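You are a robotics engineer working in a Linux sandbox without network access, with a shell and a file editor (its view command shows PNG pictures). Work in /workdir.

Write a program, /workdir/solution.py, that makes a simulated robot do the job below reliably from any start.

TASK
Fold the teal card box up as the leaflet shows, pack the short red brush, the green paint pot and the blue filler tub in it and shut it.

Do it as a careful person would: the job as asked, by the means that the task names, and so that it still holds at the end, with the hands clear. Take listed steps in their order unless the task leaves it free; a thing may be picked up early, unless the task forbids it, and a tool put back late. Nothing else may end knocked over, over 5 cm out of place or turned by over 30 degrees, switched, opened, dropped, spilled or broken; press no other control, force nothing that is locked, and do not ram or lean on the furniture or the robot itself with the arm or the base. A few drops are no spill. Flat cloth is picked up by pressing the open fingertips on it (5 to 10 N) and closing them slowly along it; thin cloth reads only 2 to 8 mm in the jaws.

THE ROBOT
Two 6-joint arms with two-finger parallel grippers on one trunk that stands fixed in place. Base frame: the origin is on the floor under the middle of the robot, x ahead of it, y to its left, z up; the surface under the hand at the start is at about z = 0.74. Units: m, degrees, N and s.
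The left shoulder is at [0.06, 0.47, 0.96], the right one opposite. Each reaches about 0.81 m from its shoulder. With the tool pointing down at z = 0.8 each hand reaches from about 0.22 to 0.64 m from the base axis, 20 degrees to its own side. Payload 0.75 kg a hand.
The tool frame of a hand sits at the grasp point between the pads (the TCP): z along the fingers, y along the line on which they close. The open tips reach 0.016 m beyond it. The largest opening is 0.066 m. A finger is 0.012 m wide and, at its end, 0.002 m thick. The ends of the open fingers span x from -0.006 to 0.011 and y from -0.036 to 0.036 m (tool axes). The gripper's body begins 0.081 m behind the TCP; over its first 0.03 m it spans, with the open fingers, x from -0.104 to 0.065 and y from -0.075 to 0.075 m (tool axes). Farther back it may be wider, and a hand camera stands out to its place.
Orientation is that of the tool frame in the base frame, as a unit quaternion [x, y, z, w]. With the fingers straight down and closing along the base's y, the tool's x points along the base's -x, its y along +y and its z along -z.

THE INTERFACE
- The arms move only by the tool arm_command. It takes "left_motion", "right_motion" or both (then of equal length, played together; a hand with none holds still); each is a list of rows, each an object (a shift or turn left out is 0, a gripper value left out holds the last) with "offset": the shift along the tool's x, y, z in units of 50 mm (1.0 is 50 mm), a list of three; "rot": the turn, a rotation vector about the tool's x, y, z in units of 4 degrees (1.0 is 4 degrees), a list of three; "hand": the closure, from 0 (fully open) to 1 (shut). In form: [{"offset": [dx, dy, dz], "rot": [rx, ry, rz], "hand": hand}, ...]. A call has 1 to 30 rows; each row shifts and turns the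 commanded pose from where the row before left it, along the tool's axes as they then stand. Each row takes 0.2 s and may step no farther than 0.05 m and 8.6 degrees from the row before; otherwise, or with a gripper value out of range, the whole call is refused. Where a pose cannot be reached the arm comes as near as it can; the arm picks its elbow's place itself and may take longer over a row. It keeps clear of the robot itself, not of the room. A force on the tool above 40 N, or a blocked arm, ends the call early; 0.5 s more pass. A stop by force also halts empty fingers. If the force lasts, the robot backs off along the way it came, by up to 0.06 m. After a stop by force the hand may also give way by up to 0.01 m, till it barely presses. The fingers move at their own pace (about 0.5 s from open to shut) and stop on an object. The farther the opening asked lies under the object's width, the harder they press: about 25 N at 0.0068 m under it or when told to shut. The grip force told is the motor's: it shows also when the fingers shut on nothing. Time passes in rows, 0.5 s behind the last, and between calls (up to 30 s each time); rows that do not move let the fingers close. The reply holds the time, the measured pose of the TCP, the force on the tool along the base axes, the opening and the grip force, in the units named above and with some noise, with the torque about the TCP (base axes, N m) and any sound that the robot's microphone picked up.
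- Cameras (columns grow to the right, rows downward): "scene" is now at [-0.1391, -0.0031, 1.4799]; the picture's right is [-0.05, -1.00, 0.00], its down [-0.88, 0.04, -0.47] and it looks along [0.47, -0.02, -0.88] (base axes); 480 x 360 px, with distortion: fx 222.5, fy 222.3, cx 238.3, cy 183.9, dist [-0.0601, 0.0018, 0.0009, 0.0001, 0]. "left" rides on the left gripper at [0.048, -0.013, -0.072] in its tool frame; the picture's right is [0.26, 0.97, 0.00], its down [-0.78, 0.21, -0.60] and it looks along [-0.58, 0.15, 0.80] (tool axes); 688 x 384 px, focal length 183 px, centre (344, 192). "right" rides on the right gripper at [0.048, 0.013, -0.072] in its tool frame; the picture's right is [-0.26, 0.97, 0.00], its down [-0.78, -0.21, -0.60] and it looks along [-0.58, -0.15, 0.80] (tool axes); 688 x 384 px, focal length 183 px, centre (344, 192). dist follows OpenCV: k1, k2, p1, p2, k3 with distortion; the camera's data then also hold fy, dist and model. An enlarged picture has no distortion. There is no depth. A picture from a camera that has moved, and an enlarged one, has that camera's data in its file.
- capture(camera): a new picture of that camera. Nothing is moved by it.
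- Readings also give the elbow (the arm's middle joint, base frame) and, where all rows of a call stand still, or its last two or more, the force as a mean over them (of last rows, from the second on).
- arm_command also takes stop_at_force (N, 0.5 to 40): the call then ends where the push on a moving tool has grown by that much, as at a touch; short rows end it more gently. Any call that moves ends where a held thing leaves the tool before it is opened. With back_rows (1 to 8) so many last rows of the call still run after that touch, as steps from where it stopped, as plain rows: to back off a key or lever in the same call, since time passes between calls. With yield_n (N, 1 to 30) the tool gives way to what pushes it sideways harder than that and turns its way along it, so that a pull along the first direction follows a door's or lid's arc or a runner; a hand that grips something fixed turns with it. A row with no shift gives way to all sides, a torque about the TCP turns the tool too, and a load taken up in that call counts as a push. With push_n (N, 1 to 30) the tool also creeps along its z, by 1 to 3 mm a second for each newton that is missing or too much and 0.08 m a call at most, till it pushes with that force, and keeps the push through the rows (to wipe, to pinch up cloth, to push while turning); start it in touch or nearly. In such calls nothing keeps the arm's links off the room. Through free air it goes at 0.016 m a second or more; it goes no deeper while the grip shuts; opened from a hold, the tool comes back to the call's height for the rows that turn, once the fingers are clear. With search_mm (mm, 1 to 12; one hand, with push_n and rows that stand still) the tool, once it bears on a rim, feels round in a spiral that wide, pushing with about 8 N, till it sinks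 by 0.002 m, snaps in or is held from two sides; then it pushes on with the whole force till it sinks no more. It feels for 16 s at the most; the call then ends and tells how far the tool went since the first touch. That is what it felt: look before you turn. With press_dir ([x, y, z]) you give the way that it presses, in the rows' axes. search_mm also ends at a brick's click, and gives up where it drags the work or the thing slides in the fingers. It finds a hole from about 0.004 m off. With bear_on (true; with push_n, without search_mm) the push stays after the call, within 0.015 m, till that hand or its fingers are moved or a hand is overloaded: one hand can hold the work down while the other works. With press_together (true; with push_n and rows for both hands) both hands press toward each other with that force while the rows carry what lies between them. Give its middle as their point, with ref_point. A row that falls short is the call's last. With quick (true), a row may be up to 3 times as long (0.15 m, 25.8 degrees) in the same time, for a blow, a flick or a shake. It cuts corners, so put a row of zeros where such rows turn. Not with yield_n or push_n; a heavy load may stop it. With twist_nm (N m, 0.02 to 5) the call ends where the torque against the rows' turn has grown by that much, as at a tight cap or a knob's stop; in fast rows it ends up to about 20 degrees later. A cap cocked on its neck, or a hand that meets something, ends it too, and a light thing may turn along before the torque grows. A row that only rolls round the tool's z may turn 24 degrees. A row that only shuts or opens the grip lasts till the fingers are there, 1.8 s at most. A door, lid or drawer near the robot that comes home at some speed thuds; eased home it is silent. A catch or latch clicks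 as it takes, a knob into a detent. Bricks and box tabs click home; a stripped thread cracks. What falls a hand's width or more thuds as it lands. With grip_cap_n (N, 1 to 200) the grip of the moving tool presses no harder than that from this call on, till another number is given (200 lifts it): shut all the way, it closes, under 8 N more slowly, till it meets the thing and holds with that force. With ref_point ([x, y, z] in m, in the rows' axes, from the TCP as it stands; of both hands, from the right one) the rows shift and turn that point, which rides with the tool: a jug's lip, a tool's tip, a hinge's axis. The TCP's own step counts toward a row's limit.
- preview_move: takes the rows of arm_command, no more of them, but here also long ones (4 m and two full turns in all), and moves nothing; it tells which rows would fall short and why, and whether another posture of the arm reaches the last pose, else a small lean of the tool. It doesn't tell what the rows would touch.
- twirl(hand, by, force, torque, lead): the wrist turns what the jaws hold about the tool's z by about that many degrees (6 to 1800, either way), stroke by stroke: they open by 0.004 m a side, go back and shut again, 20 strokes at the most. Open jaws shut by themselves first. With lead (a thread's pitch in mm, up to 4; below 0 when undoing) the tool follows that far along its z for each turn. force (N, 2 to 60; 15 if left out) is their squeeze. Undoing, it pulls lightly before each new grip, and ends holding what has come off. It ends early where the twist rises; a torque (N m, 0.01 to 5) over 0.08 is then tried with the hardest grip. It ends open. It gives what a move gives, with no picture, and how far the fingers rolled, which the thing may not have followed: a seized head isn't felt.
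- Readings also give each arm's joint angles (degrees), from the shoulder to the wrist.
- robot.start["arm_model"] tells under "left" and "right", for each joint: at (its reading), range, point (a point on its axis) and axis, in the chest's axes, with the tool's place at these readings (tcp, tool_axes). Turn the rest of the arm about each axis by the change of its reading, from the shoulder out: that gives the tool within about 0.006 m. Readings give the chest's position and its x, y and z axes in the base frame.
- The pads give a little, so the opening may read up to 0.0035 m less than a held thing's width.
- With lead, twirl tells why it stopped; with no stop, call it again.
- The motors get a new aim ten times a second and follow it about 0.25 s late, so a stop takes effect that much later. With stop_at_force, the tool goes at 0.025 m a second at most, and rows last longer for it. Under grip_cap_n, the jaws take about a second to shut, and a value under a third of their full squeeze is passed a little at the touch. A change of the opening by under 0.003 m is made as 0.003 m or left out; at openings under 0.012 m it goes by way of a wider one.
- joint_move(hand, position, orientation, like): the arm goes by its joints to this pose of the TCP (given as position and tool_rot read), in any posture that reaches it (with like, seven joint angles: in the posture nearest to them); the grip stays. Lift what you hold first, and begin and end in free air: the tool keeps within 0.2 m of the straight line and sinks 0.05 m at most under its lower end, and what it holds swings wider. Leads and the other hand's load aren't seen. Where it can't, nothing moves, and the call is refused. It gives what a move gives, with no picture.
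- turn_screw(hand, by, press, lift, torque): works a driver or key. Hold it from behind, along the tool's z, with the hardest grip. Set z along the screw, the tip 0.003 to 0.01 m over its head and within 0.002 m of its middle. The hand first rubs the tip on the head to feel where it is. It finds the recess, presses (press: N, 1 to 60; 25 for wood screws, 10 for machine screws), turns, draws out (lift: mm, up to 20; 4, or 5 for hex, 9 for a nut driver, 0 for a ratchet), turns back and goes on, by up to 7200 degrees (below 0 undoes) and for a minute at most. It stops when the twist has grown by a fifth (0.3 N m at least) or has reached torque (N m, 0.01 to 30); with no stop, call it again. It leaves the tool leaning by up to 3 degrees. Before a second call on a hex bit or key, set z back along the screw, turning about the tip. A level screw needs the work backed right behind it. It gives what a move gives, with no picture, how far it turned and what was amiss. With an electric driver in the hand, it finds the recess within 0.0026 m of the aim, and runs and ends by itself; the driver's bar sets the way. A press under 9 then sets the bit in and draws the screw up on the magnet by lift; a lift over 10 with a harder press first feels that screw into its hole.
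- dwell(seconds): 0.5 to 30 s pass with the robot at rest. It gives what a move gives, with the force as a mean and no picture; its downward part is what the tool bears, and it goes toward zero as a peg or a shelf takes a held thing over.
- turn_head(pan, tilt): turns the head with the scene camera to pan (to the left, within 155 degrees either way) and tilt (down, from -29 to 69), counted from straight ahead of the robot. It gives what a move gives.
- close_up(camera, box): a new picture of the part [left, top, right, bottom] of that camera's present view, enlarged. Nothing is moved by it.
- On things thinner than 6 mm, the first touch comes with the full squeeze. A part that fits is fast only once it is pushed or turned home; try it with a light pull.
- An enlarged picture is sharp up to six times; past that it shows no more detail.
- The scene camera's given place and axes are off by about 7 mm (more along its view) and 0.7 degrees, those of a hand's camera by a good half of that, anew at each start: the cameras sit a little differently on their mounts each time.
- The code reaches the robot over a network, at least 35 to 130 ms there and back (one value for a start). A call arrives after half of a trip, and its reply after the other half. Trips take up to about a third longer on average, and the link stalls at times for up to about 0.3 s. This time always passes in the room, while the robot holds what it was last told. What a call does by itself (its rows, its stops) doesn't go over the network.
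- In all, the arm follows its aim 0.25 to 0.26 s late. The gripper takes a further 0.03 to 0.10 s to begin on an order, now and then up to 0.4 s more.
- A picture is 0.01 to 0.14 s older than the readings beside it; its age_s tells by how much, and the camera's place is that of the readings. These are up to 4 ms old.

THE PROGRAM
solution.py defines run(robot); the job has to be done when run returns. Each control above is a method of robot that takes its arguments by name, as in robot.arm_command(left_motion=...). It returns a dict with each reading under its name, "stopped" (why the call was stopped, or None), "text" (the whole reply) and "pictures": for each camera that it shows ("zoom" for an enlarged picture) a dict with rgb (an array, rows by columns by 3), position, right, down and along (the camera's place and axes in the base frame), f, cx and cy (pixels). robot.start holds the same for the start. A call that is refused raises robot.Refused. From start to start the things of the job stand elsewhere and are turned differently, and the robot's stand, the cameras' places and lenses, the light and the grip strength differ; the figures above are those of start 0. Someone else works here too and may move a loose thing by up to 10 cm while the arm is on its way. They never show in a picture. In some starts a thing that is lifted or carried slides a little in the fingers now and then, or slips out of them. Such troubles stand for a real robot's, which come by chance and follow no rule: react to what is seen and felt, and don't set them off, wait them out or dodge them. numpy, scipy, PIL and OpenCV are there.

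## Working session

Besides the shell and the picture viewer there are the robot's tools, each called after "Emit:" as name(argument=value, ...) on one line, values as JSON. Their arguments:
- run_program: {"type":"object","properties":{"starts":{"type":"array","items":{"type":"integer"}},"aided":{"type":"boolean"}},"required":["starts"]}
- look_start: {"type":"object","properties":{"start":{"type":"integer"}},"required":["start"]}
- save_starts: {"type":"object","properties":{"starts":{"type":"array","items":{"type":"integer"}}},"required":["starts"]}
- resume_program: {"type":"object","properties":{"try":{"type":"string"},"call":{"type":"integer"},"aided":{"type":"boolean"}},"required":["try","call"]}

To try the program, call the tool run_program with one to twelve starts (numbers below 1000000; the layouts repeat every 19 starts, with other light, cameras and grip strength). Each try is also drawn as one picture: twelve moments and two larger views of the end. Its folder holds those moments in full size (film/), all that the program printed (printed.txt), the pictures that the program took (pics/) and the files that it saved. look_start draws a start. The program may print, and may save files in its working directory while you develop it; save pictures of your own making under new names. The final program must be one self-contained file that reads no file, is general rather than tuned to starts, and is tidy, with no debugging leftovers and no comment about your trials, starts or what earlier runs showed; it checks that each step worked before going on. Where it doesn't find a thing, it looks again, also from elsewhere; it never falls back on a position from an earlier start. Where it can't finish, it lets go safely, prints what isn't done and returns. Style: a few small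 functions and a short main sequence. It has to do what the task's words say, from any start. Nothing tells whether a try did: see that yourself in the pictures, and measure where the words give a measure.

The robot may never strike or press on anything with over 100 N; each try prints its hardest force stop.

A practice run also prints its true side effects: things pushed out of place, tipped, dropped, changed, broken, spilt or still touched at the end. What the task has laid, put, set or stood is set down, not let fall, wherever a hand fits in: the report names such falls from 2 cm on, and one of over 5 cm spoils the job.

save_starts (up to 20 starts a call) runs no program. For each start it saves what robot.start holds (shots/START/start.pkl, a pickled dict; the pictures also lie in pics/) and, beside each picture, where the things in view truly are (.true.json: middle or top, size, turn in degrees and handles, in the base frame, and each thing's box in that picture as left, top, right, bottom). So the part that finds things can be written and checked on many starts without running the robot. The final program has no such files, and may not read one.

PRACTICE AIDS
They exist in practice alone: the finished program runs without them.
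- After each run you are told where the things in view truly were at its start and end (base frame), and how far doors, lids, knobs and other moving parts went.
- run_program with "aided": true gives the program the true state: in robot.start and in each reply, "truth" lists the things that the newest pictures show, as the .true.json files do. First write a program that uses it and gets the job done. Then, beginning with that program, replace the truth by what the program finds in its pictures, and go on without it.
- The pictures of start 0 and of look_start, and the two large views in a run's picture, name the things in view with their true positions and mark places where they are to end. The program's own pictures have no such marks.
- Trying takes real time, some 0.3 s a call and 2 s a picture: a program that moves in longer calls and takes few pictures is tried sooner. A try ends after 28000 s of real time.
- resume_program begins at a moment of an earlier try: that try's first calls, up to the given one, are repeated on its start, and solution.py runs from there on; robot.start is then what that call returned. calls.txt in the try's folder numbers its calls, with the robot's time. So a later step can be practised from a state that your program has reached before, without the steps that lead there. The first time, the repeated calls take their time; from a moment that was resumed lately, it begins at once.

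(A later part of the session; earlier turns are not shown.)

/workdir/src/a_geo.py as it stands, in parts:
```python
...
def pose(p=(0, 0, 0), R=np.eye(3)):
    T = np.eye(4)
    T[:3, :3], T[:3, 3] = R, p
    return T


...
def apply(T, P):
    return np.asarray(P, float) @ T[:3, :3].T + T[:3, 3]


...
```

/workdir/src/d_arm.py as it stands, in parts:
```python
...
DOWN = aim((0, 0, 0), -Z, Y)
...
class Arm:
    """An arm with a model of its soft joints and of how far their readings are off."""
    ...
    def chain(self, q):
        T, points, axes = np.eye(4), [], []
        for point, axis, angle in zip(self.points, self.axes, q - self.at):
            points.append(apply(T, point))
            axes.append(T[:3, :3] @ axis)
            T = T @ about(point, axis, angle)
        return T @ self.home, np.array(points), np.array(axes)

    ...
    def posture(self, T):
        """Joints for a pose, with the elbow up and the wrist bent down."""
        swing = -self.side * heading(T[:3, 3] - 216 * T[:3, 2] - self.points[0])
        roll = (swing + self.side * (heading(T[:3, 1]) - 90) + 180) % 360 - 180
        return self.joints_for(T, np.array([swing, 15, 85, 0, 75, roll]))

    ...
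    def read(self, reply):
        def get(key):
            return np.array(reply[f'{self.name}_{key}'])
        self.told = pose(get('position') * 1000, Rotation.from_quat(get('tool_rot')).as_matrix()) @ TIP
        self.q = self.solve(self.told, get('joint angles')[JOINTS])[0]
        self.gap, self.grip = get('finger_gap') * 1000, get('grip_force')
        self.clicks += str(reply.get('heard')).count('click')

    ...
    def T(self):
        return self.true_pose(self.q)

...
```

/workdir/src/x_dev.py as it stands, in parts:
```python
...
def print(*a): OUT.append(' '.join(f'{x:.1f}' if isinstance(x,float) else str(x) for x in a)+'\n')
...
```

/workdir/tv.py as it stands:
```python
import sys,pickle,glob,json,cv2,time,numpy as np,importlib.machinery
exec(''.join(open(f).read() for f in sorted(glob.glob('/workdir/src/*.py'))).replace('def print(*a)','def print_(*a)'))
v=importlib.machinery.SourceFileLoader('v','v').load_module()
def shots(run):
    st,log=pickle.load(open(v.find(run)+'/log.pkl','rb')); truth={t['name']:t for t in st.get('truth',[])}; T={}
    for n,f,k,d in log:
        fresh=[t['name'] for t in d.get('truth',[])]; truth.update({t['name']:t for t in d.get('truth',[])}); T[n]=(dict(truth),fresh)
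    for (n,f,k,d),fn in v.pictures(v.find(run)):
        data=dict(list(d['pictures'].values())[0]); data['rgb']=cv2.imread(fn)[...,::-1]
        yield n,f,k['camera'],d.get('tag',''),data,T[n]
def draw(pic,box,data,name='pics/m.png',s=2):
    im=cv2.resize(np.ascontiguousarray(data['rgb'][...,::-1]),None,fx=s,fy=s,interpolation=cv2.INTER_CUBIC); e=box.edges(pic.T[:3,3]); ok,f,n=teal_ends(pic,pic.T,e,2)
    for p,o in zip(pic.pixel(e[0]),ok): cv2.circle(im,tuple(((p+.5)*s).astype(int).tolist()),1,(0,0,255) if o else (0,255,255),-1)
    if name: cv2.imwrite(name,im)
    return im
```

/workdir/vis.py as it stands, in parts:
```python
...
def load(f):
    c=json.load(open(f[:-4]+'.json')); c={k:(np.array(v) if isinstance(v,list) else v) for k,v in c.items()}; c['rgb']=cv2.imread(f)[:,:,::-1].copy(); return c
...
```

Emit:
run_program(starts=[60,77,66,62,75,78], aided=true)

```text
start 60: the program ran to its end; ended at 1005 s after 465 calls; force stops 0; side effects: none; picture: runs/060_start60/film.png
truly, at the start (base frame, m): teal card box middle [0.482, -0.206, 0.741], turned 152.0 degrees; short red brush middle [0.455, 0.165, 0.748], turned 23.0 degrees; teal card box inside top [0.481, -0.207, 0.743], turned 152.0 degrees; green paint pot middle [0.558, 0.084, 0.757], turned 127.0 degrees; blue filler tub middle [0.55, 0.297, 0.754], turned -21.0 degrees; teal card box right side middle [0.385, -0.155, 0.741], turned to 0.0 degrees (shut 90.0, open 0.0); teal card box right back ear middle [0.335, -0.252, 0.741], turned to 0.0 degrees (shut 90.0, open 0.0); teal card box right front ear middle [0.437, -0.056, 0.741], turned to -0.0 degrees (shut 90.0, open 0.0); teal card box back wall middle [0.431, -0.303, 0.741], turned to -0.0 degrees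 (shut 90.0, open 0.0); teal card box front wall middle [0.533, -0.109, 0.741], turned to -0.0 degrees (shut 90.0, open 0.0); teal card box wall top middle [0.545, -0.086, 0.741], turned to -0.0 degrees (shut 90.0, open 0.0); teal card box right lid wing middle [0.293, -0.351, 0.741], turned to 0.0 degrees (shut 90.0, open 0.0); teal card box inner wall middle [0.556, -0.064, 0.741], turned to 0.0 degrees (shut 90.0, open 0.0); teal card box left side middle [0.578, -0.257, 0.741], turned to 0.0 degrees (shut 90.0, open 0.0); teal card box lid middle [0.383, -0.395, 0.741], turned to 0.0 degrees (shut 90.0, open 0.0); teal card box left back ear middle [0.528, -0.353, 0.741], turned to 0.0 degrees (shut 90.0, open 0.0)
truly, at the end (base frame, m): teal card box middle [0.395, 0.03, 0.741], turned 174.0 degrees; green paint pot middle [0.36, 0.046, 0.76], turned 122.0 degrees; teal card box lid flap middle [0.402, 0.106, 0.812], turned to 86.4 degrees (shut 90.0, open 0.0); teal card box wall top middle [0.403, 0.113, 0.787], turned to 82.0 degrees (shut 90.0, open 0.0); teal card box front wall middle [0.403, 0.117, 0.764], turned to 89.4 degrees (shut 90.0, open 0.0); teal card box inner wall middle [0.403, 0.11, 0.765], turned to 97.0 degrees (shut 90.0, open 0.0); teal card box right back ear middle [0.325, -0.047, 0.764], turned to 89.5 degrees (shut 90.0, open 0.0); teal card box back wall middle [0.386, -0.056, 0.764], turned to 89.6 degrees (shut 90.0, open 0.0); teal card box right lid wing middle [0.312, 0.038, 0.792], turned to 86.9 degrees (shut 90.0, open 0.0); teal card box right side middle [0.308, 0.039, 0.764], turned to 88.7 degrees (shut 90.0, open 0.0); teal card box lid middle [0.394, 0.022, 0.808], turned to 75.2 degrees (shut 90.0, open 0.0)
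truly, parts that move: teal card box right side turns from 90 (shut) to 0 (open) degrees: 0 at the start, -0.2 to 145 on the way, 88.7 at the end; teal card box right back ear turns from 90 (shut) to 0 (open) degrees: 0 at the start, -25 to 148.9 on the way, 89.5 at the end; teal card box right front ear turns from 90 (shut) to 0 (open) degrees: -0 at the start, -25 to 148.7 on the way, 89.6 at the end; teal card box back wall turns from 90 (shut) to 0 (open) degrees: -0 at the start, -0.6 to 90.6 on the way, 89.6 at the end; teal card box front wall turns from 90 (shut) to 0 (open) degrees: -0 at the start, -0 to 90.6 on the way, 89.4 at the end; teal card box wall top turns from 90 (shut) to 0 (open) degrees: -0 at the start, -0 to 98.6 on the way, 82 at the end; teal card box right lid wing turns from 90 (shut) to 0 (open) degrees: 0 at the start, 0 to 118.6 on the way, 86.9 at the end; teal card box inner wall turns from 90 (shut) to 0 (open) degrees: 0 at the start, 0 to 108.3 on the way, 97 at the end

start 77: the program ran to its end; ended at 1017 s after 479 calls; force stops 1, the hardest at 40 N; side effects: none; picture: runs/060_start77/film.png
truly, at the start (base frame, m): teal card box middle [0.436, -0.287, 0.741], turned 176.0 degrees; short red brush middle [0.428, 0.09, 0.748], turned -137.0 degrees; teal card box inside top [0.436, -0.289, 0.743], turned 176.0 degrees; green paint pot middle [0.549, -0.044, 0.757], turned 83.0 degrees; blue filler tub middle [0.458, -0.015, 0.754], turned -176.0 degrees; teal card box right side middle [0.327, -0.28, 0.741], turned to 0.0 degrees (shut 90.0, open 0.0); teal card box right back ear middle [0.32, -0.388, 0.741], turned to 0.0 degrees (shut 90.0, open 0.0); teal card box back wall middle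 [0.428, -0.396, 0.741], turned to -0.0 degrees (shut 90.0, open 0.0); teal card box right front ear middle [0.335, -0.168, 0.741], turned to -0.0 degrees (shut 90.0, open 0.0); teal card box right lid wing middle [0.322, -0.496, 0.741], turned to 0.0 degrees (shut 90.0, open 0.0); teal card box front wall middle [0.443, -0.178, 0.741], turned to -0.0 degrees (shut 90.0, open 0.0); teal card box lid middle [0.421, -0.5, 0.741], turned to 0.0 degrees (shut 90.0, open 0.0); teal card box left side middle [0.545, -0.294, 0.741], turned to 0.0 degrees (shut 90.0, open 0.0); teal card box left back ear middle [0.537, -0.403, 0.741], turned to 0.0 degrees (shut 90.0, open 0.0); teal card box wall top middle [0.445, -0.152, 0.741], turned to -0.0 degrees (shut 90.0, open 0.0); teal card box inner wall middle [0.447, -0.127, 0.741], turned to 0.0 degrees (shut 90.0, open 0.0)
truly, at the end (base frame, m): teal card box middle [0.348, 0.026, 0.741], turned 171.0 degrees; teal card box inside top [0.347, 0.025, 0.743], turned 171.0 degrees; green paint pot middle [0.313, 0.043, 0.76], turned 135.0 degrees; teal card box wall top middle [0.361, 0.109, 0.787], turned to 81.7 degrees (shut 90.0, open 0.0); teal card box front wall middle [0.362, 0.112, 0.764], turned to 89.4 degrees (shut 90.0, open 0.0); teal card box inner wall middle [0.361, 0.105, 0.765], turned to 97.3 degrees (shut 90.0, open 0.0); teal card box lid flap middle [0.36, 0.102, 0.763], turned to 89.1 degrees (shut 90.0, open 0.0); teal card box back wall middle [0.334, -0.059, 0.764], turned to 90.5 degrees (shut 90.0, open 0.0); teal card box right back ear middle [0.274, -0.046, 0.764], turned to 90.0 degrees (shut 90.0, open 0.0); teal card box right side middle [0.262, 0.04, 0.764], turned to 89.3 degrees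 (shut 90.0, open 0.0); teal card box right lid wing middle [0.266, 0.038, 0.766], turned to 87.5 degrees (shut 90.0, open 0.0); leaflet middle [0.676, -0.53, 0.873], turned 90.0 degrees; teal card box lid middle [0.347, 0.022, 0.784], turned to 91.3 degrees (shut 90.0, open 0.0)
truly, parts that move: teal card box right side turns from 90 (shut) to 0 (open) degrees: 0 at the start, 0 to 146.3 on the way, 89.3 at the end; teal card box right back ear turns from 90 (shut) to 0 (open) degrees: 0 at the start, -27.9 to 147.4 on the way, 90 at the end; teal card box back wall turns from 90 (shut) to 0 (open) degrees: -0 at the start, -0.2 to 90.6 on the way, 90.5 at the end; teal card box right front ear turns from 90 (shut) to 0 (open) degrees: -0 at the start, -27.9 to 148.8 on the way, 89.6 at the end; teal card box right lid wing turns from 90 (shut) to 0 (open) degrees: 0 at the start, 0 to 117.3 on the way, 87.5 at the end; teal card box front wall turns from 90 (shut) to 0 (open) degrees: -0 at the start, -0 to 90.4 on the way, 89.4 at the end; teal card box lid turns from 90 (shut) to 0 (open) degrees: 0 at the start, -0.6 to 91.3 on the way, 91.3 at the end; teal card box left side turns from 90 (shut) to 0 (open) degrees: 0 at the start, 0 to 148.1 on the way, 89.3 at the end

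start 66: the program ran to its end; ended at 140 s after 81 calls; force stops 0; side effects: none; picture: runs/060_start66/film.png
truly, at the start (base frame, m): teal card box middle [0.323, -0.25, 0.741], turned 159.0 degrees; short red brush middle [0.339, 0.183, 0.748], turned -23.0 degrees; teal card box inside top [0.323, -0.251, 0.743], turned 159.0 degrees; green paint pot middle [0.348, 0.07, 0.757], turned -71.0 degrees; blue filler tub middle [0.343, -0.007, 0.754], turned -70.0 degrees; teal card box front wall middle [0.362, -0.147, 0.741], turned to -0.0 degrees (shut 90.0, open 0.0); teal card box wall top middle [0.372, -0.123, 0.741], turned to -0.0 degrees (shut 90.0, open 0.0); teal card box inner wall middle [0.381, -0.1, 0.741], turned to 0.0 degrees (shut 90.0, open 0.0); teal card box left front ear middle [0.465, -0.184, 0.741], turned to -0.0 degrees (shut 90.0, open 0.0); teal card box left side middle [0.425, -0.289, 0.741], turned to 0.0 degrees (shut 90.0, open 0.0); teal card box right front ear middle [0.261, -0.106, 0.741], turned to -0.0 degrees (shut 90.0, open 0.0); teal card box right side middle [0.221, -0.21, 0.741], turned to 0.0 degrees (shut 90.0, open 0.0); leaflet middle [0.592, -0.037, 0.873], turned -91.0 degrees; teal card box back wall middle [0.284, -0.352, 0.741], turned to -0.0 degrees (shut 90.0, open 0.0); teal card box left back ear middle [0.386, -0.39, 0.741], turned to 0.0 degrees (shut 90.0, open 0.0); teal card box lid middle [0.247, -0.449, 0.741], turned to 0.0 degrees (shut 90.0, open 0.0)
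truly, at the end (base frame, m): teal card box middle [0.323, -0.25, 0.741], turned 159.0 degrees; short red brush middle [0.341, 0.257, 0.748], turned 1.0 degrees; teal card box inside top [0.323, -0.251, 0.743], turned 159.0 degrees; green paint pot middle [0.438, 0.255, 0.757], turned -91.0 degrees; blue filler tub middle [0.343, -0.007, 0.754], turned -70.0 degrees; teal card box lid middle [0.247, -0.449, 0.741], turned to 0.0 degrees (shut 90.0, open 0.0); teal card box back wall middle [0.284, -0.352, 0.741], turned to -0.0 degrees (shut 90.0, open 0.0); teal card box left lid wing middle [0.339, -0.487, 0.741], turned to 0.0 degrees (shut 90.0, open 0.0); teal card box left back ear middle [0.386, -0.39, 0.741], turned to 0.0 degrees (shut 90.0, open 0.0); teal card box right lid wing middle [0.153, -0.416, 0.741], turned to 0.0 degrees (shut 90.0, open 0.0); teal card box lid flap middle [0.211, -0.542, 0.741], turned to 0.0 degrees (shut 90.0, open 0.0); teal card box left side middle [0.425, -0.289, 0.741], turned to 0.0 degrees (shut 90.0, open 0.0); teal card box right side middle [0.221, -0.21, 0.741], turned to 0.0 degrees (shut 90.0, open 0.0); leaflet middle [0.576, -0.53, 0.873], turned 90.0 degrees; teal card box front wall middle [0.362, -0.147, 0.741], turned to -0.0 degrees (shut 90.0, open 0.0); teal card box left front ear middle [0.465, -0.184, 0.741], turned to -0.0 degrees (shut 90.0, open 0.0)
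truly, parts that move: teal card box front wall turns from 90 (shut) to 0 (open) degrees: -0 at the start, -0 to -0 on the way, -0 at the end; teal card box wall top turns from 90 (shut) to 0 (open) degrees: -0 at the start, -0 to -0 on the way, -0 at the end; teal card box inner wall turns from 90 (shut) to 0 (open) degrees: 0 at the start, 0 to 0 on the way, 0 at the end; teal card box left front ear turns from 90 (shut) to 0 (open) degrees: -0 at the start, -0 to -0 on the way, -0 at the end; teal card box left side turns from 90 (shut) to 0 (open) degrees: 0 at the start, 0 to 0 on the way, 0 at the end; teal card box right front ear turns from 90 (shut) to 0 (open) degrees: -0 at the start, -0 to -0 on the way, -0 at the end; teal card box right side turns from 90 (shut) to 0 (open) degrees: 0 at the start, 0 to 0 on the way, 0 at the end; teal card box back wall turns from 90 (shut) to 0 (open) degrees: -0 at the start, -0 to -0 on the way, -0 at the end

start 62: the program ran to its end; ended at 854 s after 414 calls; force stops 1, the hardest at 40 N; side effects: none; picture: runs/060_start62/film.png
truly, at the start (base frame, m): teal card box middle [0.285, -0.249, 0.741], turned 161.0 degrees; short red brush middle [0.331, 0.039, 0.748], turned 95.0 degrees; teal card box inside top [0.285, -0.25, 0.743], turned 161.0 degrees; green paint pot middle [0.342, 0.218, 0.757], turned 57.0 degrees; blue filler tub middle [0.415, 0.049, 0.754], turned 125.0 degrees; teal card box inner wall middle [0.338, -0.097, 0.741], turned to 0.0 degrees (shut 90.0, open 0.0); teal card box front wall middle [0.321, -0.145, 0.741], turned to -0.0 degrees (shut 90.0, open 0.0); teal card box wall top middle [0.329, -0.121, 0.741], turned to -0.0 degrees (shut 90.0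, open 0.0); leaflet middle [0.606, -0.036, 0.873], turned -91.0 degrees; teal card box left front ear middle [0.425, -0.179, 0.741], turned to -0.0 degrees (shut 90.0, open 0.0); teal card box right front ear middle [0.219, -0.107, 0.741], turned to -0.0 degrees (shut 90.0, open 0.0); teal card box left side middle [0.388, -0.284, 0.741], turned to 0.0 degrees (shut 90.0, open 0.0); teal card box right side middle [0.182, -0.213, 0.741], turned to 0.0 degrees (shut 90.0, open 0.0); teal card box back wall middle [0.25, -0.352, 0.741], turned to -0.0 degrees (shut 90.0, open 0.0); teal card box left back ear middle [0.353, -0.387, 0.741], turned to 0.0 degrees (shut 90.0, open 0.0); teal card box lid middle [0.216, -0.45, 0.741], turned to 0.0 degrees (shut 90.0, open 0.0)
truly, at the end (base frame, m): teal card box middle [0.353, 0.065, 0.741], turned 176.0 degrees; short red brush middle [0.388, 0.254, 0.748], turned -180.0 degrees; teal card box inside top [0.352, 0.063, 0.743], turned 176.0 degrees; green paint pot middle [0.293, 0.254, 0.757], turned 57.0 degrees; blue filler tub middle [0.488, 0.253, 0.754], turned 125.0 degrees; teal card box lid flap middle [0.333, -0.247, 0.742], turned to 0.7 degrees (shut 90.0, open 0.0); teal card box wall top middle [0.358, 0.148, 0.787], turned to 81.4 degrees (shut 90.0, open 0.0); teal card box right front ear middle [0.3, 0.152, 0.765], turned to 89.6 degrees (shut 90.0, open 0.0); teal card box front wall middle [0.358, 0.152, 0.764], turned to 89.4 degrees (shut 90.0, open 0.0); teal card box inner wall middle [0.358, 0.145, 0.765], turned to 97.6 degrees (shut 90.0, open 0.0); leaflet middle [0.591, -0.531, 0.873], turned 86.0 degrees; teal card box left front ear middle [0.416, 0.145, 0.764], turned to 89.6 degrees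 (shut 90.0, open 0.0); teal card box lid middle [0.339, -0.148, 0.741], turned to 0.0 degrees (shut 90.0, open 0.0); teal card box right lid wing middle [0.24, -0.144, 0.742], turned to 1.4 degrees (shut 90.0, open 0.0); teal card box left lid wing middle [0.438, -0.157, 0.742], turned to 0.1 degrees (shut 90.0, open 0.0); teal card box right side middle [0.266, 0.071, 0.764], turned to 88.7 degrees (shut 90.0, open 0.0)
truly, parts that move: teal card box inner wall turns from 90 (shut) to 0 (open) degrees: 0 at the start, -0.1 to 108.5 on the way, 97.6 at the end; teal card box front wall turns from 90 (shut) to 0 (open) degrees: -0 at the start, -0.1 to 90.7 on the way, 89.4 at the end; teal card box wall top turns from 90 (shut) to 0 (open) degrees: -0 at the start, -0 to 98.6 on the way, 81.4 at the end; teal card box left front ear turns from 90 (shut) to 0 (open) degrees: -0 at the start, -76.1 to 151.1 on the way, 89.6 at the end; teal card box right front ear turns from 90 (shut) to 0 (open) degrees: -0 at the start, -17 to 146.8 on the way, 89.6 at the end; teal card box left side turns from 90 (shut) to 0 (open) degrees: 0 at the start, 0 to 159.9 on the way, 90.3 at the end; teal card box right side turns from 90 (shut) to 0 (open) degrees: 0 at the start, 0 to 142.1 on the way, 88.7 at the end; teal card box back wall turns from 90 (shut) to 0 (open) degrees: -0 at the start, -0.7 to 0.4 on the way, -0 at the end

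start 75: the program ran to its end; ended at 935 s after 444 calls; force stops 0; side effects: none; picture: runs/060_start75/film.png
truly, at the start (base frame, m): teal card box middle [0.347, -0.2, 0.741], turned -166.0 degrees; short red brush middle [0.348, 0.285, 0.748], turned -93.0 degrees; teal card box inside top [0.348, -0.201, 0.743], turned -166.0 degrees; green paint pot middle [0.447, 0.266, 0.757], turned 2.0 degrees; blue filler tub middle [0.388, 0.102, 0.754], turned 6.0 degrees; teal card box left side middle [0.453, -0.174, 0.741], turned to 0.0 degrees (shut 90.0, open 0.0); teal card box front wall middle [0.322, -0.093, 0.741], turned to -0.0 degrees (shut 90.0, open 0.0); teal card box left front ear middle [0.427, -0.065, 0.741], turned to -0.0 degrees (shut 90.0, open 0.0); teal card box wall top middle [0.315, -0.068, 0.741], turned to -0.0 degrees (shut 90.0, open 0.0); teal card box inner wall middle [0.309, -0.044, 0.741], turned to 0.0 degrees (shut 90.0, open 0.0); teal card box back wall middle [0.373, -0.306, 0.741], turned to -0.0 degrees (shut 90.0, open 0.0); teal card box left back ear middle [0.479, -0.28, 0.741], turned to 0.0 degrees (shut 90.0, open 0.0); teal card box right side middle [0.241, -0.225, 0.741], turned to 0.0 degrees (shut 90.0, open 0.0); teal card box right front ear middle [0.215, -0.117, 0.741], turned to -0.0 degrees (shut 90.0, open 0.0); teal card box right back ear middle [0.267, -0.331, 0.741], turned to 0.0 degrees (shut 90.0, open 0.0); teal card box lid middle [0.398, -0.407, 0.741], turned to 0.0 degrees (shut 90.0, open 0.0)
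truly, at the end (base frame, m): teal card box middle [0.332, 0.022, 0.741], turned 168.0 degrees; teal card box inside top [0.332, 0.02, 0.743], turned 168.0 degrees; green paint pot middle [0.301, 0.047, 0.76], turned -10.0 degrees; teal card box wall top middle [0.349, 0.103, 0.787], turned to 83.9 degrees (shut 90.0, open 0.0); teal card box front wall middle [0.35, 0.107, 0.764], turned to 89.4 degrees (shut 90.0, open 0.0); leaflet middle [0.626, -0.43, 0.873], turned 90.0 degrees; teal card box inner wall middle [0.348, 0.1, 0.765], turned to 95.1 degrees (shut 90.0, open 0.0); teal card box lid flap middle [0.348, 0.096, 0.762], turned to 88.6 degrees (shut 90.0, open 0.0); teal card box back wall middle [0.315, -0.063, 0.764], turned to 90.5 degrees (shut 90.0, open 0.0); teal card box right back ear middle [0.256, -0.048, 0.764], turned to 90.0 degrees (shut 90.0, open 0.0); teal card box right side middle [0.248, 0.039, 0.764], turned to 89.8 degrees (shut 90.0, open 0.0); teal card box right lid wing middle [0.251, 0.036, 0.766], turned to 87.6 degrees (shut 90.0, open 0.0); teal card box lid middle [0.331, 0.017, 0.783], turned to 91.8 degrees (shut 90.0, open 0.0)
truly, parts that move: teal card box left side turns from 90 (shut) to 0 (open) degrees: 0 at the start, 0 to 146.6 on the way, 89.4 at the end; teal card box front wall turns from 90 (shut) to 0 (open) degrees: -0 at the start, -0.1 to 90.5 on the way, 89.4 at the end; teal card box left front ear turns from 90 (shut) to 0 (open) degrees: -0 at the start, -27.9 to 145.1 on the way, 89.6 at the end; teal card box wall top turns from 90 (shut) to 0 (open) degrees: -0 at the start, -0 to 98.4 on the way, 83.9 at the end; teal card box inner wall turns from 90 (shut) to 0 (open) degrees: 0 at the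 start, 0 to 107.6 on the way, 95.1 at the end; teal card box back wall turns from 90 (shut) to 0 (open) degrees: -0 at the start, -0.5 to 90.6 on the way, 90.5 at the end; teal card box left back ear turns from 90 (shut) to 0 (open) degrees: 0 at the start, -27.9 to 148.3 on the way, 90 at the end; teal card box right side turns from 90 (shut) to 0 (open) degrees: 0 at the start, 0 to 153.2 on the way, 89.8 at the end

start 78: the program ran to its end; ended at 1000 s after 478 calls; force stops 1, the hardest at 40 N; side effects: none; picture: runs/060_start78/film.png
truly, at the start (base frame, m): teal card box middle [0.371, -0.213, 0.741], turned -176.0 degrees; short red brush middle [0.313, 0.047, 0.748], turned -13.0 degrees; teal card box inside top [0.371, -0.214, 0.743], turned -176.0 degrees; green paint pot middle [0.49, -0.018, 0.757], turned 178.0 degrees; blue filler tub middle [0.442, 0.051, 0.754], turned -75.0 degrees; teal card box right side middle [0.262, -0.22, 0.741], turned to 0.0 degrees (shut 90.0, open 0.0); teal card box front wall middle [0.364, -0.104, 0.741], turned to -0.0 degrees (shut 90.0, open 0.0); teal card box back wall middle [0.379, -0.322, 0.741], turned to -0.0 degrees (shut 90.0, open 0.0); teal card box left side middle [0.48, -0.205, 0.741], turned to 0.0 degrees (shut 90.0, open 0.0); teal card box wall top middle [0.362, -0.078, 0.741], turned to -0.0 degrees (shut 90.0, open 0.0); teal card box right front ear middle [0.255, -0.109, 0.741], turned to -0.0 degrees (shut 90.0, open 0.0); teal card box right back ear middle [0.27, -0.329, 0.741], turned to 0.0 degrees (shut 90.0, open 0.0); teal card box inner wall middle [0.36, -0.052, 0.741], turned to 0.0 degrees (shut 90.0, open 0.0); teal card box left front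 ear middle [0.472, -0.094, 0.741], turned to -0.0 degrees (shut 90.0, open 0.0); teal card box left back ear middle [0.487, -0.314, 0.741], turned to 0.0 degrees (shut 90.0, open 0.0); teal card box lid middle [0.386, -0.425, 0.741], turned to 0.0 degrees (shut 90.0, open 0.0)
truly, at the end (base frame, m): teal card box middle [0.375, 0.058, 0.741], turned 166.0 degrees; green paint pot middle [0.341, 0.08, 0.76], turned -180.0 degrees; blue filler tub middle [0.407, 0.064, 0.757], turned -89.0 degrees; teal card box wall top middle [0.396, 0.139, 0.787], turned to 82.4 degrees (shut 90.0, open 0.0); teal card box front wall middle [0.396, 0.142, 0.764], turned to 89.4 degrees (shut 90.0, open 0.0); teal card box inner wall middle [0.395, 0.136, 0.765], turned to 96.6 degrees (shut 90.0, open 0.0); teal card box lid flap middle [0.394, 0.132, 0.766], turned to 90.0 degrees (shut 90.0, open 0.0); leaflet middle [0.626, -0.48, 0.873], turned 90.0 degrees; teal card box right side middle [0.291, 0.079, 0.764], turned to 89.2 degrees (shut 90.0, open 0.0); teal card box right lid wing middle [0.295, 0.076, 0.768], turned to 87.5 degrees (shut 90.0, open 0.0); teal card box lid middle [0.374, 0.054, 0.785], turned to 90.4 degrees (shut 90.0, open 0.0); teal card box back wall middle [0.355, -0.026, 0.764], turned to 90.5 degrees (shut 90.0, open 0.0); teal card box right back ear middle [0.296, -0.008, 0.764], turned to 90.0 degrees (shut 90.0, open 0.0)
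truly, parts that move: teal card box right side turns from 90 (shut) to 0 (open) degrees: 0 at the start, 0 to 146.5 on the way, 89.2 at the end; teal card box front wall turns from 90 (shut) to 0 (open) degrees: -0 at the start, -0 to 90.1 on the way, 89.4 at the end; teal card box back wall turns from 90 (shut) to 0 (open) degrees: -0 at the start, -0.4 to 90.6 on the way, 90.5 at the end; teal card box left side turns from 90 (shut) to 0 (open) degrees: 0 at the start, 0 to 150.9 on the way, 89.4 at the end; teal card box wall top turns from 90 (shut) to 0 (open) degrees: -0 at the start, -0 to 98 on the way, 82.4 at the end; teal card box right front ear turns from 90 (shut) to 0 (open) degrees: -0 at the start, -27.9 to 149 on the way, 89.6 at the end; teal card box right back ear turns from 90 (shut) to 0 (open) degrees: 0 at the start, -27.9 to 153.3 on the way, 90 at the end; teal card box inner wall turns from 90 (shut) to 0 (open) degrees: 0 at the start, 0 to 104.3 on the way, 96.6 at the end
```

```bash
cd /workdir && sed -i 's/grep -v "^TEXT\\|/grep -v "^  File\\|^    [a-z~^]\\|^Traceback\\|held thing left\\|^TEXT\\|/' sm && ./sm 060
```

```text
#### runs/060_start60
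1(5.7)  2(33.0)
    == 2 putting the red brush aside t 33.0
    == 2 putting the green pot aside t 49.3
    [50] look err [-0.4  0.3  0.1] moved [ 12.  -15.3  -1.5]
    [58] look err [-0.2  0.1 -0. ] moved [ 37.3  -3.5 -11.1]
    laying the blank ready: a move fell short: out of reach
    [73] look err [-0.6  0.   0.1] moved [17.  -0.2 -6. ] 3(181.3) fS=95(94) fF=-40(-38) fB=-42(-38);  4(240.8) nS=85(86) nF=-11(-11) nB=-11(-11);  5(324.5) fF=84(87) nF=84(88);  6(398.5) F=48(48);  7(442.3) F=89(90);  8(484.0) fB=91(90) nB=87(88);  9(556.6) fW=63(62);  10(634.5) nW=54(61);  11(713.4) FL=81(86);  12(782.6) B=43(42);  13(840.5)  14(862.2)  15(884.0)  16(904.6)
    shutting the lid: the right hand cannot reach [461.  39. 809.] L=77(75) B=89(90);
    shutting the lid: the right hand cannot reach [465.  35. 890.] L=77(75) B=89(90);
    shutting the lid: the right hand cannot reach [466.  35. 890.] L=77(75) B=89(90);
    ~~~~^^^
    ~~~~~~~~~~^^^^^^^^^^^^^^^^^^^^^^^^^^^^^^^^^^
    <run_path>.Trouble: shutting the lid
    end t 1004.7 calls 465 
#### runs/060_start62
1(5.8)  2(33.6)
    == 2 putting the green pot aside t 33.6
    == 2 putting the red brush aside t 47.3
    == 2 putting the blue tub aside t 64.8
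    laying the blank ready: a move fell short: out of reach
    [68] look err [-0. -0.  0.] moved [ 10.1 -38.1 -13. ]
    [73] look err [0.5 1.2 0.1] moved [-13.1 -21.6  -8.1] 3(176.0) fS=96(95) fF=-46(-43) fB=-46(-43);  4(273.0)
    [160] look err [ 1.   1.4 -0.1] moved [-13.6  -6.9  -4.4]
    STOPPED 179 stopped in row 3 (left hand): the force on the tool passed its limit at 40 N (the readings are from after the stop); the commanded pose is
    folding the near side up: a move fell short: stopped in row 3 (left hand): the force on the tool passed its limit at 40 N (the readings are from after nS=0(0) nF=0(0) nB=8(0); nS=82(84) nF=-5(-5) nB=-4(-5);  5(412.4) fF=85(89) nF=82(86);  6(483.9) F=46(47);  7(527.5)
    [292] look err [ 5.6  1.5 -0.9] moved [ 7.2  3.9 -1. ] F=86(90);  8(584.6)
    [304] look err [ 5.5  0.8 -0.8] moved [ 0.  -0.2 -0. ] fB=93(91) nB=87(85);  9(656.3)
    [351] look err [ 3.6  1.3 -0.8] moved [23.6  6.9 -3.2]
    folding the far wing up: the fingertip slips off the edge fW=21(0); fW=18(0); fW=15(0);
    ~~~~^^^
    ~~~~~~~~~~^^^^^^^^^^^^^^^^^^^^^^^^^^^^^^^^^^
    <run_path>.Trouble: folding the far wing up
    end t 854.5 calls 414 
#### runs/060_start66
1(6.0)  2(32.3)
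    == 2 putting the red brush aside t 32.3
    == 2 putting the green pot aside t 47.3
    == 2 putting the blue tub aside t 64.4
    putting the blue tub aside: there is no room for the blue tub
    putting the blue tub aside: there is no room for the blue tub
    putting the blue tub aside: there is no room for the blue tub
    laying the blank ready: putting the blue tub aside
    == 2 putting the blue tub aside t 89.5
    putting the blue tub aside: there is no room for the blue tub
    putting the blue tub aside: there is no room for the blue tub
    putting the blue tub aside: there is no room for the blue tub
    laying the blank ready: putting the blue tub aside
    == 2 putting the blue tub aside t 114.8
    putting the blue tub aside: there is no room for the blue tub
    putting the blue tub aside: there is no room for the blue tub
    putting the blue tub aside: there is no room for the blue tub
    laying the blank ready: putting the blue tub aside
    ~~~~^^^
    ~~~~~~~~~~^^^^^^^^^^^^^^^^^^^^^^^^^^^^^^^^^^
    <run_path>.Trouble: laying the blank ready
    end t 140.1 calls 81 
#### runs/060_start75
1(5.5)  2(31.3)
    == 2 putting the blue tub aside t 31.3 3(124.1) fS=88(87) fF=-15(-13) fB=-15(-13);  4(183.4) nS=91(91) nF=-27(-28) nB=-27(-28);  5(261.0) fF=83(86) nF=83(88);  6(334.9) F=48(48);  7(379.0) F=89(89);  8(422.2) fB=88(88) nB=89(90);  9(493.8) fW=62(60);  10(571.2) nW=57(61);  11(649.6) FL=83(86);  12(717.6) B=42(42);  13(774.1)  14(798.5)  15(819.1)  16(839.9) L=93(92) B=90(90);
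    ALL DONE box [332.3  21.6  -0.3] [ -0.
    0.2 -11.5] F=89 T=84 I=95 B=90 L=92? FL=89 fS=89? fF=90 fB=90 fW=88? nS=90 nF=90 nB=90 nW=88?
    end t 935.0 calls 444 
#### runs/060_start77
1(6.2)  2(32.6)
    == 2 putting the green pot aside t 32.6
    == 2 putting the red brush aside t 53.6
    == 2 putting the blue tub aside t 71.2 3(163.5)
    STOPPED 106 stopped in row 9 (left hand): the force on the tool passed its limit at 40 N (the readings are from after the stop); the commanded pose is
    folding the far side up: a move fell short: stopped in row 9 (left hand): the force on the tool passed its limit at 40 N (the readings are from after  fS=-1(6) fF=-4(0) fB=-4(0); fS=89(88) fF=-19(-16) fB=-18(-16);  4(252.9) nS=85(87) nF=-13(-13) nB=-13(-13);  5(342.7) fF=94(86) nF=83(88);  6(415.8) F=43(48);  7(459.7) F=86(89);  8(507.6) fB=91(89) nB=89(87);  9(579.2) fW=63(61);  10(657.2) nW=57(61);  11(746.5) FL=83(85);  12(802.2) B=43(42);  13(859.1)  14(879.6)  15(901.1)  16(921.2)
    [448] look err [-5.5 -1.8  0.1] moved [-2.9  1.9  0.4]
    [459] look err [10.4 -2.2 -1. ] moved [14.1  6.1 -0.9] L=95(91) B=89(90);
    ALL DONE box [347.8  26.2  -0.3] [-0.   0.2 -9.3] F=89 T=82 I=97 B=90 L=91? FL=89 fS=89? fF=90 fB=90 fW=88? nS=89 nF=90 nB=90 nW=88
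    end t 1017.4 calls 479 
#### runs/060_start78
1(6.0)  2(32.5)
    == 2 putting the green pot aside t 32.5
    == 2 putting the red brush aside t 53.8
    == 2 putting the blue tub aside t 71.0
    STOPPED 59 stopped in row 9 (right hand): the force on the tool passed its limit at 40 N (the readings are from after the stop); the commanded pose is
    laying the blank ready: a move fell short: stopped in row 9 (right hand): the force on the tool passed its limit at 40 N (the readings are from after  3(174.5) fS=90(89) fF=-23(-20) fB=-23(-20);  4(234.7) nS=86(87) nF=-13(-13) nB=-13(-13);  5(324.4) fF=85(88) nF=84(88);  6(397.1) F=43(48);  7(440.6) F=87(89);  8(485.0) fB=88(86) nB=93(91);  9(555.4) fW=63(63);  10(642.1) nW=57(60);  11(731.7) FL=83(84);  12(788.7) B=43(42);  13(844.8)  14(865.4)  15(885.7)  16(905.2)
    [447] look err [-5.7 -3.7  0.3] moved [-1.5  3.3  1. ]
    [458] look err [19.  -5.8  2.1] moved [28.5  7.6 -2.9]
    [461] look err [1.1 1.7 0.1] moved [-1.3 15.1 -1.3] L=94(90) B=91(90);
    ALL DONE box [375.4  58.2  -0.3] [ -0.1   0.2 -13.8] F=89 T=82 I=97 B=90 L=90 FL=90 fS=89? fF=90 fB=90? fW=88? nS=89 nF=90 nB=90? nW=88
    end t 999.9 calls 478 
```

```bash
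cd /workdir && grep -h "edges" runs/060_*/out.txt; sed -n '1,/== 2 putting the blue/p' runs/060_start66/out.txt | grep -v "view\|mount\|error" | cut -c1-150; for s in 60 62 78; do echo "#### $s"; sed -n '/== 2 laying/,/== 3/p' runs/060_start$s/out.txt | grep -v "view\|mount\|error\|hand sees\|\. grip\|\. down" | cut -c1-210; done
```

```text
correction [ 18.    2.8 -16.1   0.2  -1.3   0. ] edges 294.0 398.0
correction [-12.    9.7 -13.8   0.5   0.6  -0. ] edges 213.0 311.0
correction [ -0.9 -20.4  14.5  -1.    0.3   0.3] edges 258.0 290.0
correction [-11.3 -21.2   8.7  -1.3   0.8   0.3] edges 249.0 398.0
correction [ 2.8 -5.5 -4.6 -0.3 -0.2 -0. ] edges 249.0 293.0
correction [15.6  1.3 -1.7  0.1 -1.   0.1] edges 222.0 332.0
correction [ -0.9 -20.4  14.5  -1.    0.3   0.3] edges 258.0 290.0
== 1 locating the hands t 6.0
== 2 laying the blank ready t 32.3
  == 2 putting the red brush aside t 32.3
hand sees red brush [-5.2 -5.  -2.5] yaw -21.1 nod 0.0
[29] . grip box [ 323.  -249.6   -0.4] [ -0.    0.  -20.9]  | gap 22.8 err [ 0.3  0.4 -0.9] F [-4.  2.  7.]
[31] . down box [ 323.  -249.6   -0.4] [ -0.    0.  -20.9]  | gap 22.8 err [0.9 1.1 0.5] F [ 0. -0. -1.]
  == 2 putting the green pot aside t 47.3
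hand sees green pot [-5.1  0.4  0. ] yaw 20.0 nod 0.0
[38] . grip box [ 323.1 -249.7   -0.4] [ -0.   0. -21.]  | gap 40.6 err [ 0.2 -0.8  0.8] F [-1.  0.  0.]
[40] . down box [ 323.  -249.6   -0.4] [  0.   -0.  -20.9]  | gap 40.6 err [-0.1 -0.7 -0.6] F [-3.  0.  4.]
  == 2 putting the blue tub aside t 64.4
#### 60
== 2 laying the blank ready t 33.0
  == 2 putting the red brush aside t 33.0
  == 2 putting the green pot aside t 49.3
[48] . pinned box [ 481.7 -206.2    0.2] [  0.2   0.2 -27.7]  | gap 50.2 err [1.6 0.4 1.8] F [ -1.   0. -17.]
[50] look err [-0.4  0.3  0.1] moved [ 12.  -15.3  -1.5]
[50] . hauled box [444.2 -84.3   0.5] [  0.1  -0.  -29.2]  | gap 49.8 err [1.8 0.7 1.9] F [  1.   1. -18.]
[53] . pinned box [444.  -84.2  -0.2] [ -0.1   0.  -29.2]  | gap 50.2 err [ 0.9 -2.7  0.7] F [-2.  1. -7.]
[56] . hauled box [427.9 -74.    0.1] [  0.   -0.  -23.7]  | gap 49.8 err [1.2 6.8 0.9] F [-5.  0. -3.]
[58] look err [-0.2  0.1 -0. ] moved [ 37.3  -3.5 -11.1]
[58] . hauled box [413.3 -71.9   0.3] [  0.1  -0.  -17. ]  | gap 50.5 err [-0.5  2.9  0.7] F [ -1.  -0. -11.]
TEXT 59 left hand out of reach, approached as far as the arm can: row 3 (row 3: the arm would meet the robot's body; short by 0.007 m and 1.0 degrees)
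laying the blank ready: a move fell short: out of reach
[68] . pinned box [399.2 -72.3   0.4] [  0.1  -0.  -16.5]  | gap 49.8 err [ 1.7 -0.9  1.9] F [ -1.   0. -16.]
[71] . pinned box [399.3 -72.3  -0. ] [ -0.    0.  -16.5]  | gap 50.5 err [-1.8 -2.7  0.5] F [-3.  3. -5.]
[73] look err [-0.6  0.   0.1] moved [17.  -0.2 -6. ]
[73] . hauled box [393.5 -68.2  -0.1] [  0.    0.1 -11.9]  | gap 50.2 err [1.  5.1 0.9] F [-3.  1. -7.]
[75] . hauled box [390.2 -68.4  -0. ] [  0.    0.1 -10.1]  | gap 50.2 err [2.2 5.4 0.8] F [-1. -1. -5.]
[77] . hauled box [385.9 -67.1   0.1] [ 0.   0.1 -8.9]  | gap 50.2 err [3.4 4.9 0.9] F [-3.  1. -7.]
== 3 folding the far side up t 181.3
#### 62
== 2 laying the blank ready t 33.6
  == 2 putting the green pot aside t 33.6
  == 2 putting the red brush aside t 47.3
  == 2 putting the blue tub aside t 64.8
TEXT 55 right hand out of reach, approached as far as the arm can: row 6 (row 6: the arm would meet the robot's body; short by 0.004 m and 0.0 degrees)
laying the blank ready: a move fell short: out of reach
[64] . pinned box [ 285.3 -248.7    0.1] [  0.2   0.1 -19.1]  | gap 50.3 err [-0.   0.2  3.9] F [  7.   6. -56.]
[68] look err [-0. -0.  0.] moved [ 10.1 -38.1 -13. ]
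[68] . hauled box [ 289.9 -244.     0.3] [  0.   -0.1 -18.9]  | gap 50.0 err [-2.2 -1.2 -0.2] F [  0.   2. -25.]
[71] . pinned box [ 289.9 -244.1   -0.2] [ -0.   -0.2 -18.9]  | gap 50.2 err [-1.4 -5.5  1.3] F [-9. 11. -1.]
[73] look err [0.5 1.2 0.1] moved [-13.1 -21.6  -8.1]
[73] . hauled box [ 326.8 -104.1    0. ] [ -0.   -0.  -13.2]  | gap 50.2 err [ 0.   3.7 -0. ] F [-2.  1. -6.]
[75] . hauled box [325.7 -86.1   0. ] [ -0.   -0.  -11.8]  | gap 50.0 err [-0.1  4.2 -0.3] F [-1. -2. -4.]
[77] . hauled box [325.9 -85.    0. ] [ -0.   -0.  -11.4]  | gap 50.0 err [ 0.3  4.  -0.5] F [-4.  2. -2.]
== 3 folding the far side up t 176.0
#### 78
== 2 laying the blank ready t 32.5
  == 2 putting the green pot aside t 32.5
  == 2 putting the red brush aside t 53.8
  == 2 putting the blue tub aside t 71.0
[58] . pinned box [ 371.1 -212.9    0.3] [ 0.2 -0.2  3.9]  | gap 49.8 err [-0.9 -2.8  1.3] F [ -1.   1. -13.]
STOPPED 59 stopped in row 9 (right hand): the force on the tool passed its limit at 40 N (the readings are from after the stop); the commanded pose is now the measured one
TEXT 59 stopped in row 9 (right hand): the force on the tool passed its limit at 40 N (the readings are from after the stop); the commanded pose is now the measured one
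laying the blank ready: a move fell short: stopped in row 9 (right hand): the force on the tool passed its limit at 40 N (the readings are from after the stop); the commanded pose is now the measured one
[69] . pinned box [ 358.2 -153.8    0.4] [ 0.1 -0.1  3.2]  | gap 49.6 err [ 0.4 -0.2  1.4] F [ -2.   0. -15.]
[71] . hauled box [333.  -58.9   0.4] [ 0.1 -0.   2. ]  | gap 50.0 err [1.1 0.3 1.6] F [  1.   1. -20.]
[74] . pinned box [332.9 -58.8  -0.3] [-0.1 -0.   2. ]  | gap 50.7 err [-2.1 -1.   0.1] F [  1.   0. -11.]
[76] . hauled box [330.9 -57.3  -0. ] [-0.  -0.  -3.5]  | gap 50.7 err [-1.5 -1.4 -0.1] F [ 2. -2. -7.]
== 3 folding the far side up t 174.5
```

View /workdir/runs/060_start66/film.png

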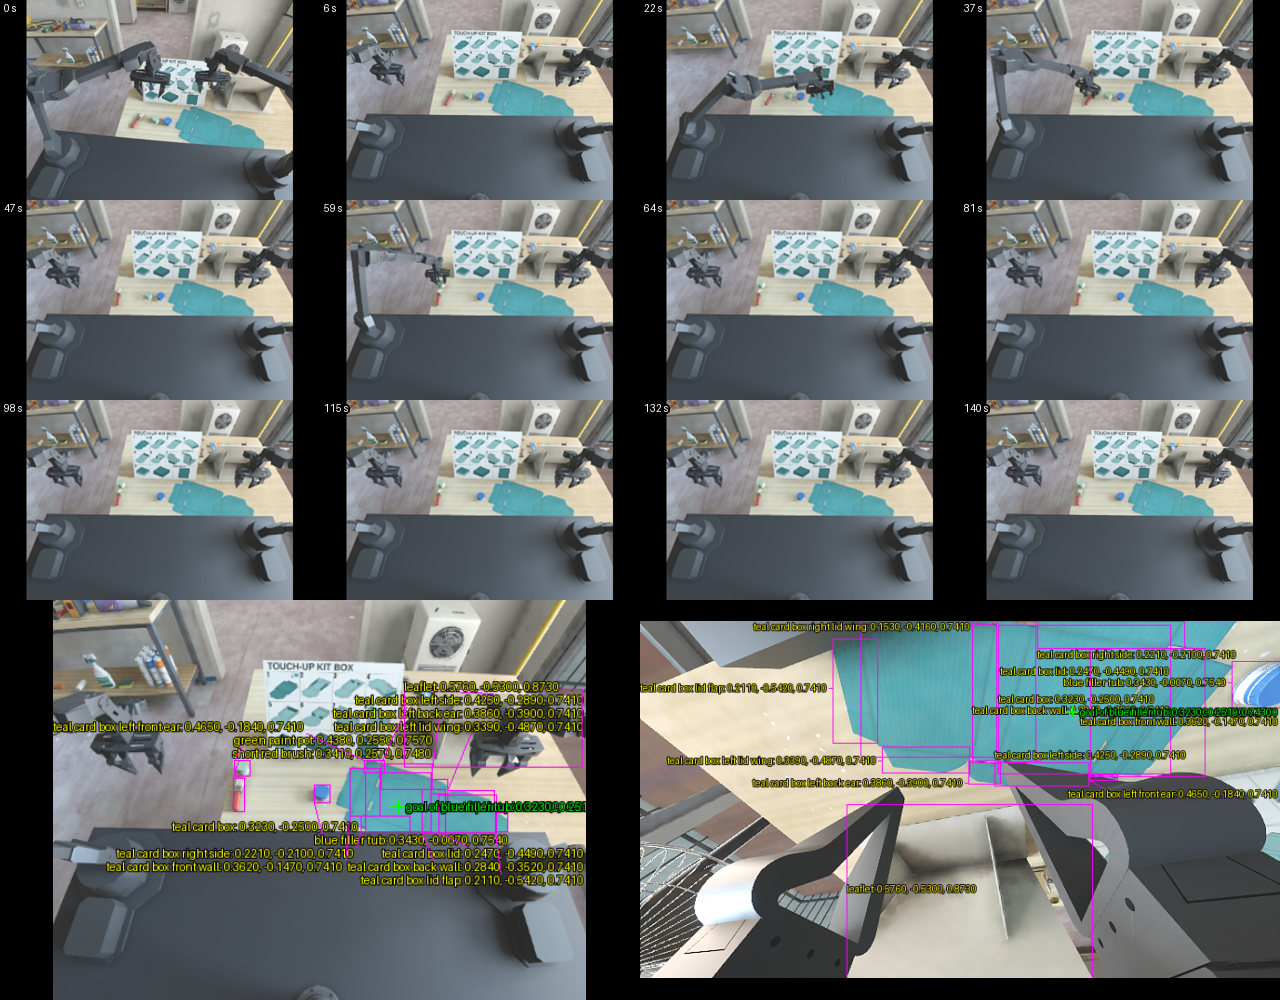

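```bash
cd /workdir && cat > t7.py <<'E'
exec(open('tv.py').read())
import os
for d in sorted(glob.glob('runs/05[089]*')+glob.glob('runs/06*')):
    s=d[5:]
    for k in 1,2:
        if not os.path.exists(f'{d}/ck_{k}.pkl'): continue
        st=pickle.load(open(f'{d}/ck_{k}.pkl','rb')); G=st['job']['gauge']; P=np.array([370,0,740.])
        off=(P-apply(G,P))[:2]; out=[]
        for a in 'LR':
            A=Arm.__new__(Arm); A.__dict__.update(st[a]); T=pose(P+10*Z)@DOWN; q=A.posture(T); out.append((A.error[6:8],(T[:3,3]-A.chain(q)[0][:3,3])[:2]))
        s+=f'  | {off if k==1 else ""} base {(out[0][0]+out[1][0])/2} L {out[0][0]} R {out[1][0]}'
    print(s,'near',st['job']['near'],round(st['job']['near']-off[0]),'left',round(st['job']['left']-off[1]))
E
python3 t7.py
```

```text
050_start0  | [3.8 6.2] base [2.8 9.5] L [ 0.8 10.7] R [4.7 8.4]  |  base [ 8.4 11. ] L [14.  11.9] R [ 2.8 10.1] near 237.0 233 left 449
050_start6  | [11.8  4.6] base [4.4 0.4] L [-0.  -2.8] R [8.9 3.6]  |  base [7.9 2.1] L [ 6.4 -0.1] R [9.4 4.2] near 258.0 246 left 348
058_start1  | [-0.1 -5.9] base [ -5.  -11.1] L [ -6.1 -13.2] R [-3.8 -9. ]  |  base [-0.6 -6.1] L [ 2.2 -6.3] R [-3.3 -5.8] near 246.0 246 left 296
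058_start17  | [-7.2 -2.5] base [-0.5 -0.8] L [6.  5.2] R [-7.1 -6.8]  |  base [-5.7 -4.1] L [-1. -1.] R [-10.4  -7.2] near 225.0 232 left 496
058_start3  | [1.9 2.8] base [-4.3 -3.5] L [ 2.5 -6.5] R [-11.1  -0.4]  |  base [-1.4  6.5] L [8.6 5.5] R [-11.4   7.6] near 300.0 298 left 398
058_start9  | [-8.7  5.3] base [-4.3  5.7] L [4.9 9. ] R [-13.4   2.4]  |  base [-7.3  9. ] L [0.1 9.5] R [-14.7   8.6] near 225.0 234 left 300
059_start17  | [-7.2 -2.4] base [-1.1 -0.7] L [4.9 5. ] R [-7.2 -6.3]  |  base [-6.3 -3.2] L [-1.7 -0.6] R [-10.9  -5.7] near 225.0 232 left 496
059_start3  | [1.7 2.7] base [-4.3 -4. ] L [ 2.6 -7.1] R [-11.2  -0.8]  |  base [-1.8  5.5] L [8.1 4.1] R [-11.8   6.8] near 300.0 298 left 398
060_start60  | [ 2.1 -2.5] base [-2.3 -2.9] L [ 0.9 -5.4] R [-5.5 -0.4]  |  base [-0.4 -9.7] L [-4.8 -9.4] R [ 4.  -9.9] near 294.0 292 left 400
060_start62  | [-18.4  11.2] base [-16.1   3. ] L [-19.    8.5] R [-13.3  -2.6]  |  base [-10.7   1.5] L [-14.1  11.5] R [-7.2 -8.5] near 213.0 231 left 300
060_start66  | [23.7 -9.9] base [14.5 -7.7] L [23.4 -6.9] R [ 5.6 -8.4] near 258.0 234 left 300
060_start75  | [17.8  0.5] base [11.1 -1.1] L [11.4  5. ] R [10.8 -7.1]  |  base [15.4  6.8] L [23.6  9.8] R [7.2 3.7] near 249.0 231 left 398
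060_start77  | [ 4.2 -6.7] base [ 1.4 -9.4] L [ 0.1 -8.8] R [  2.8 -10. ]  |  base [ 3. -7.] L [ 5.3 -6.3] R [ 0.8 -7.6] near 249.0 245 left 300
060_start78  | [ -6.5 -14.1] base [-1.4 -9.8] L [ 4.7 -8.8] R [ -7.5 -10.9]  |  base [ -2.2 -13.2] L [  1.8 -10.7] R [ -6.2 -15.7] near 222.0 228 left 346
```

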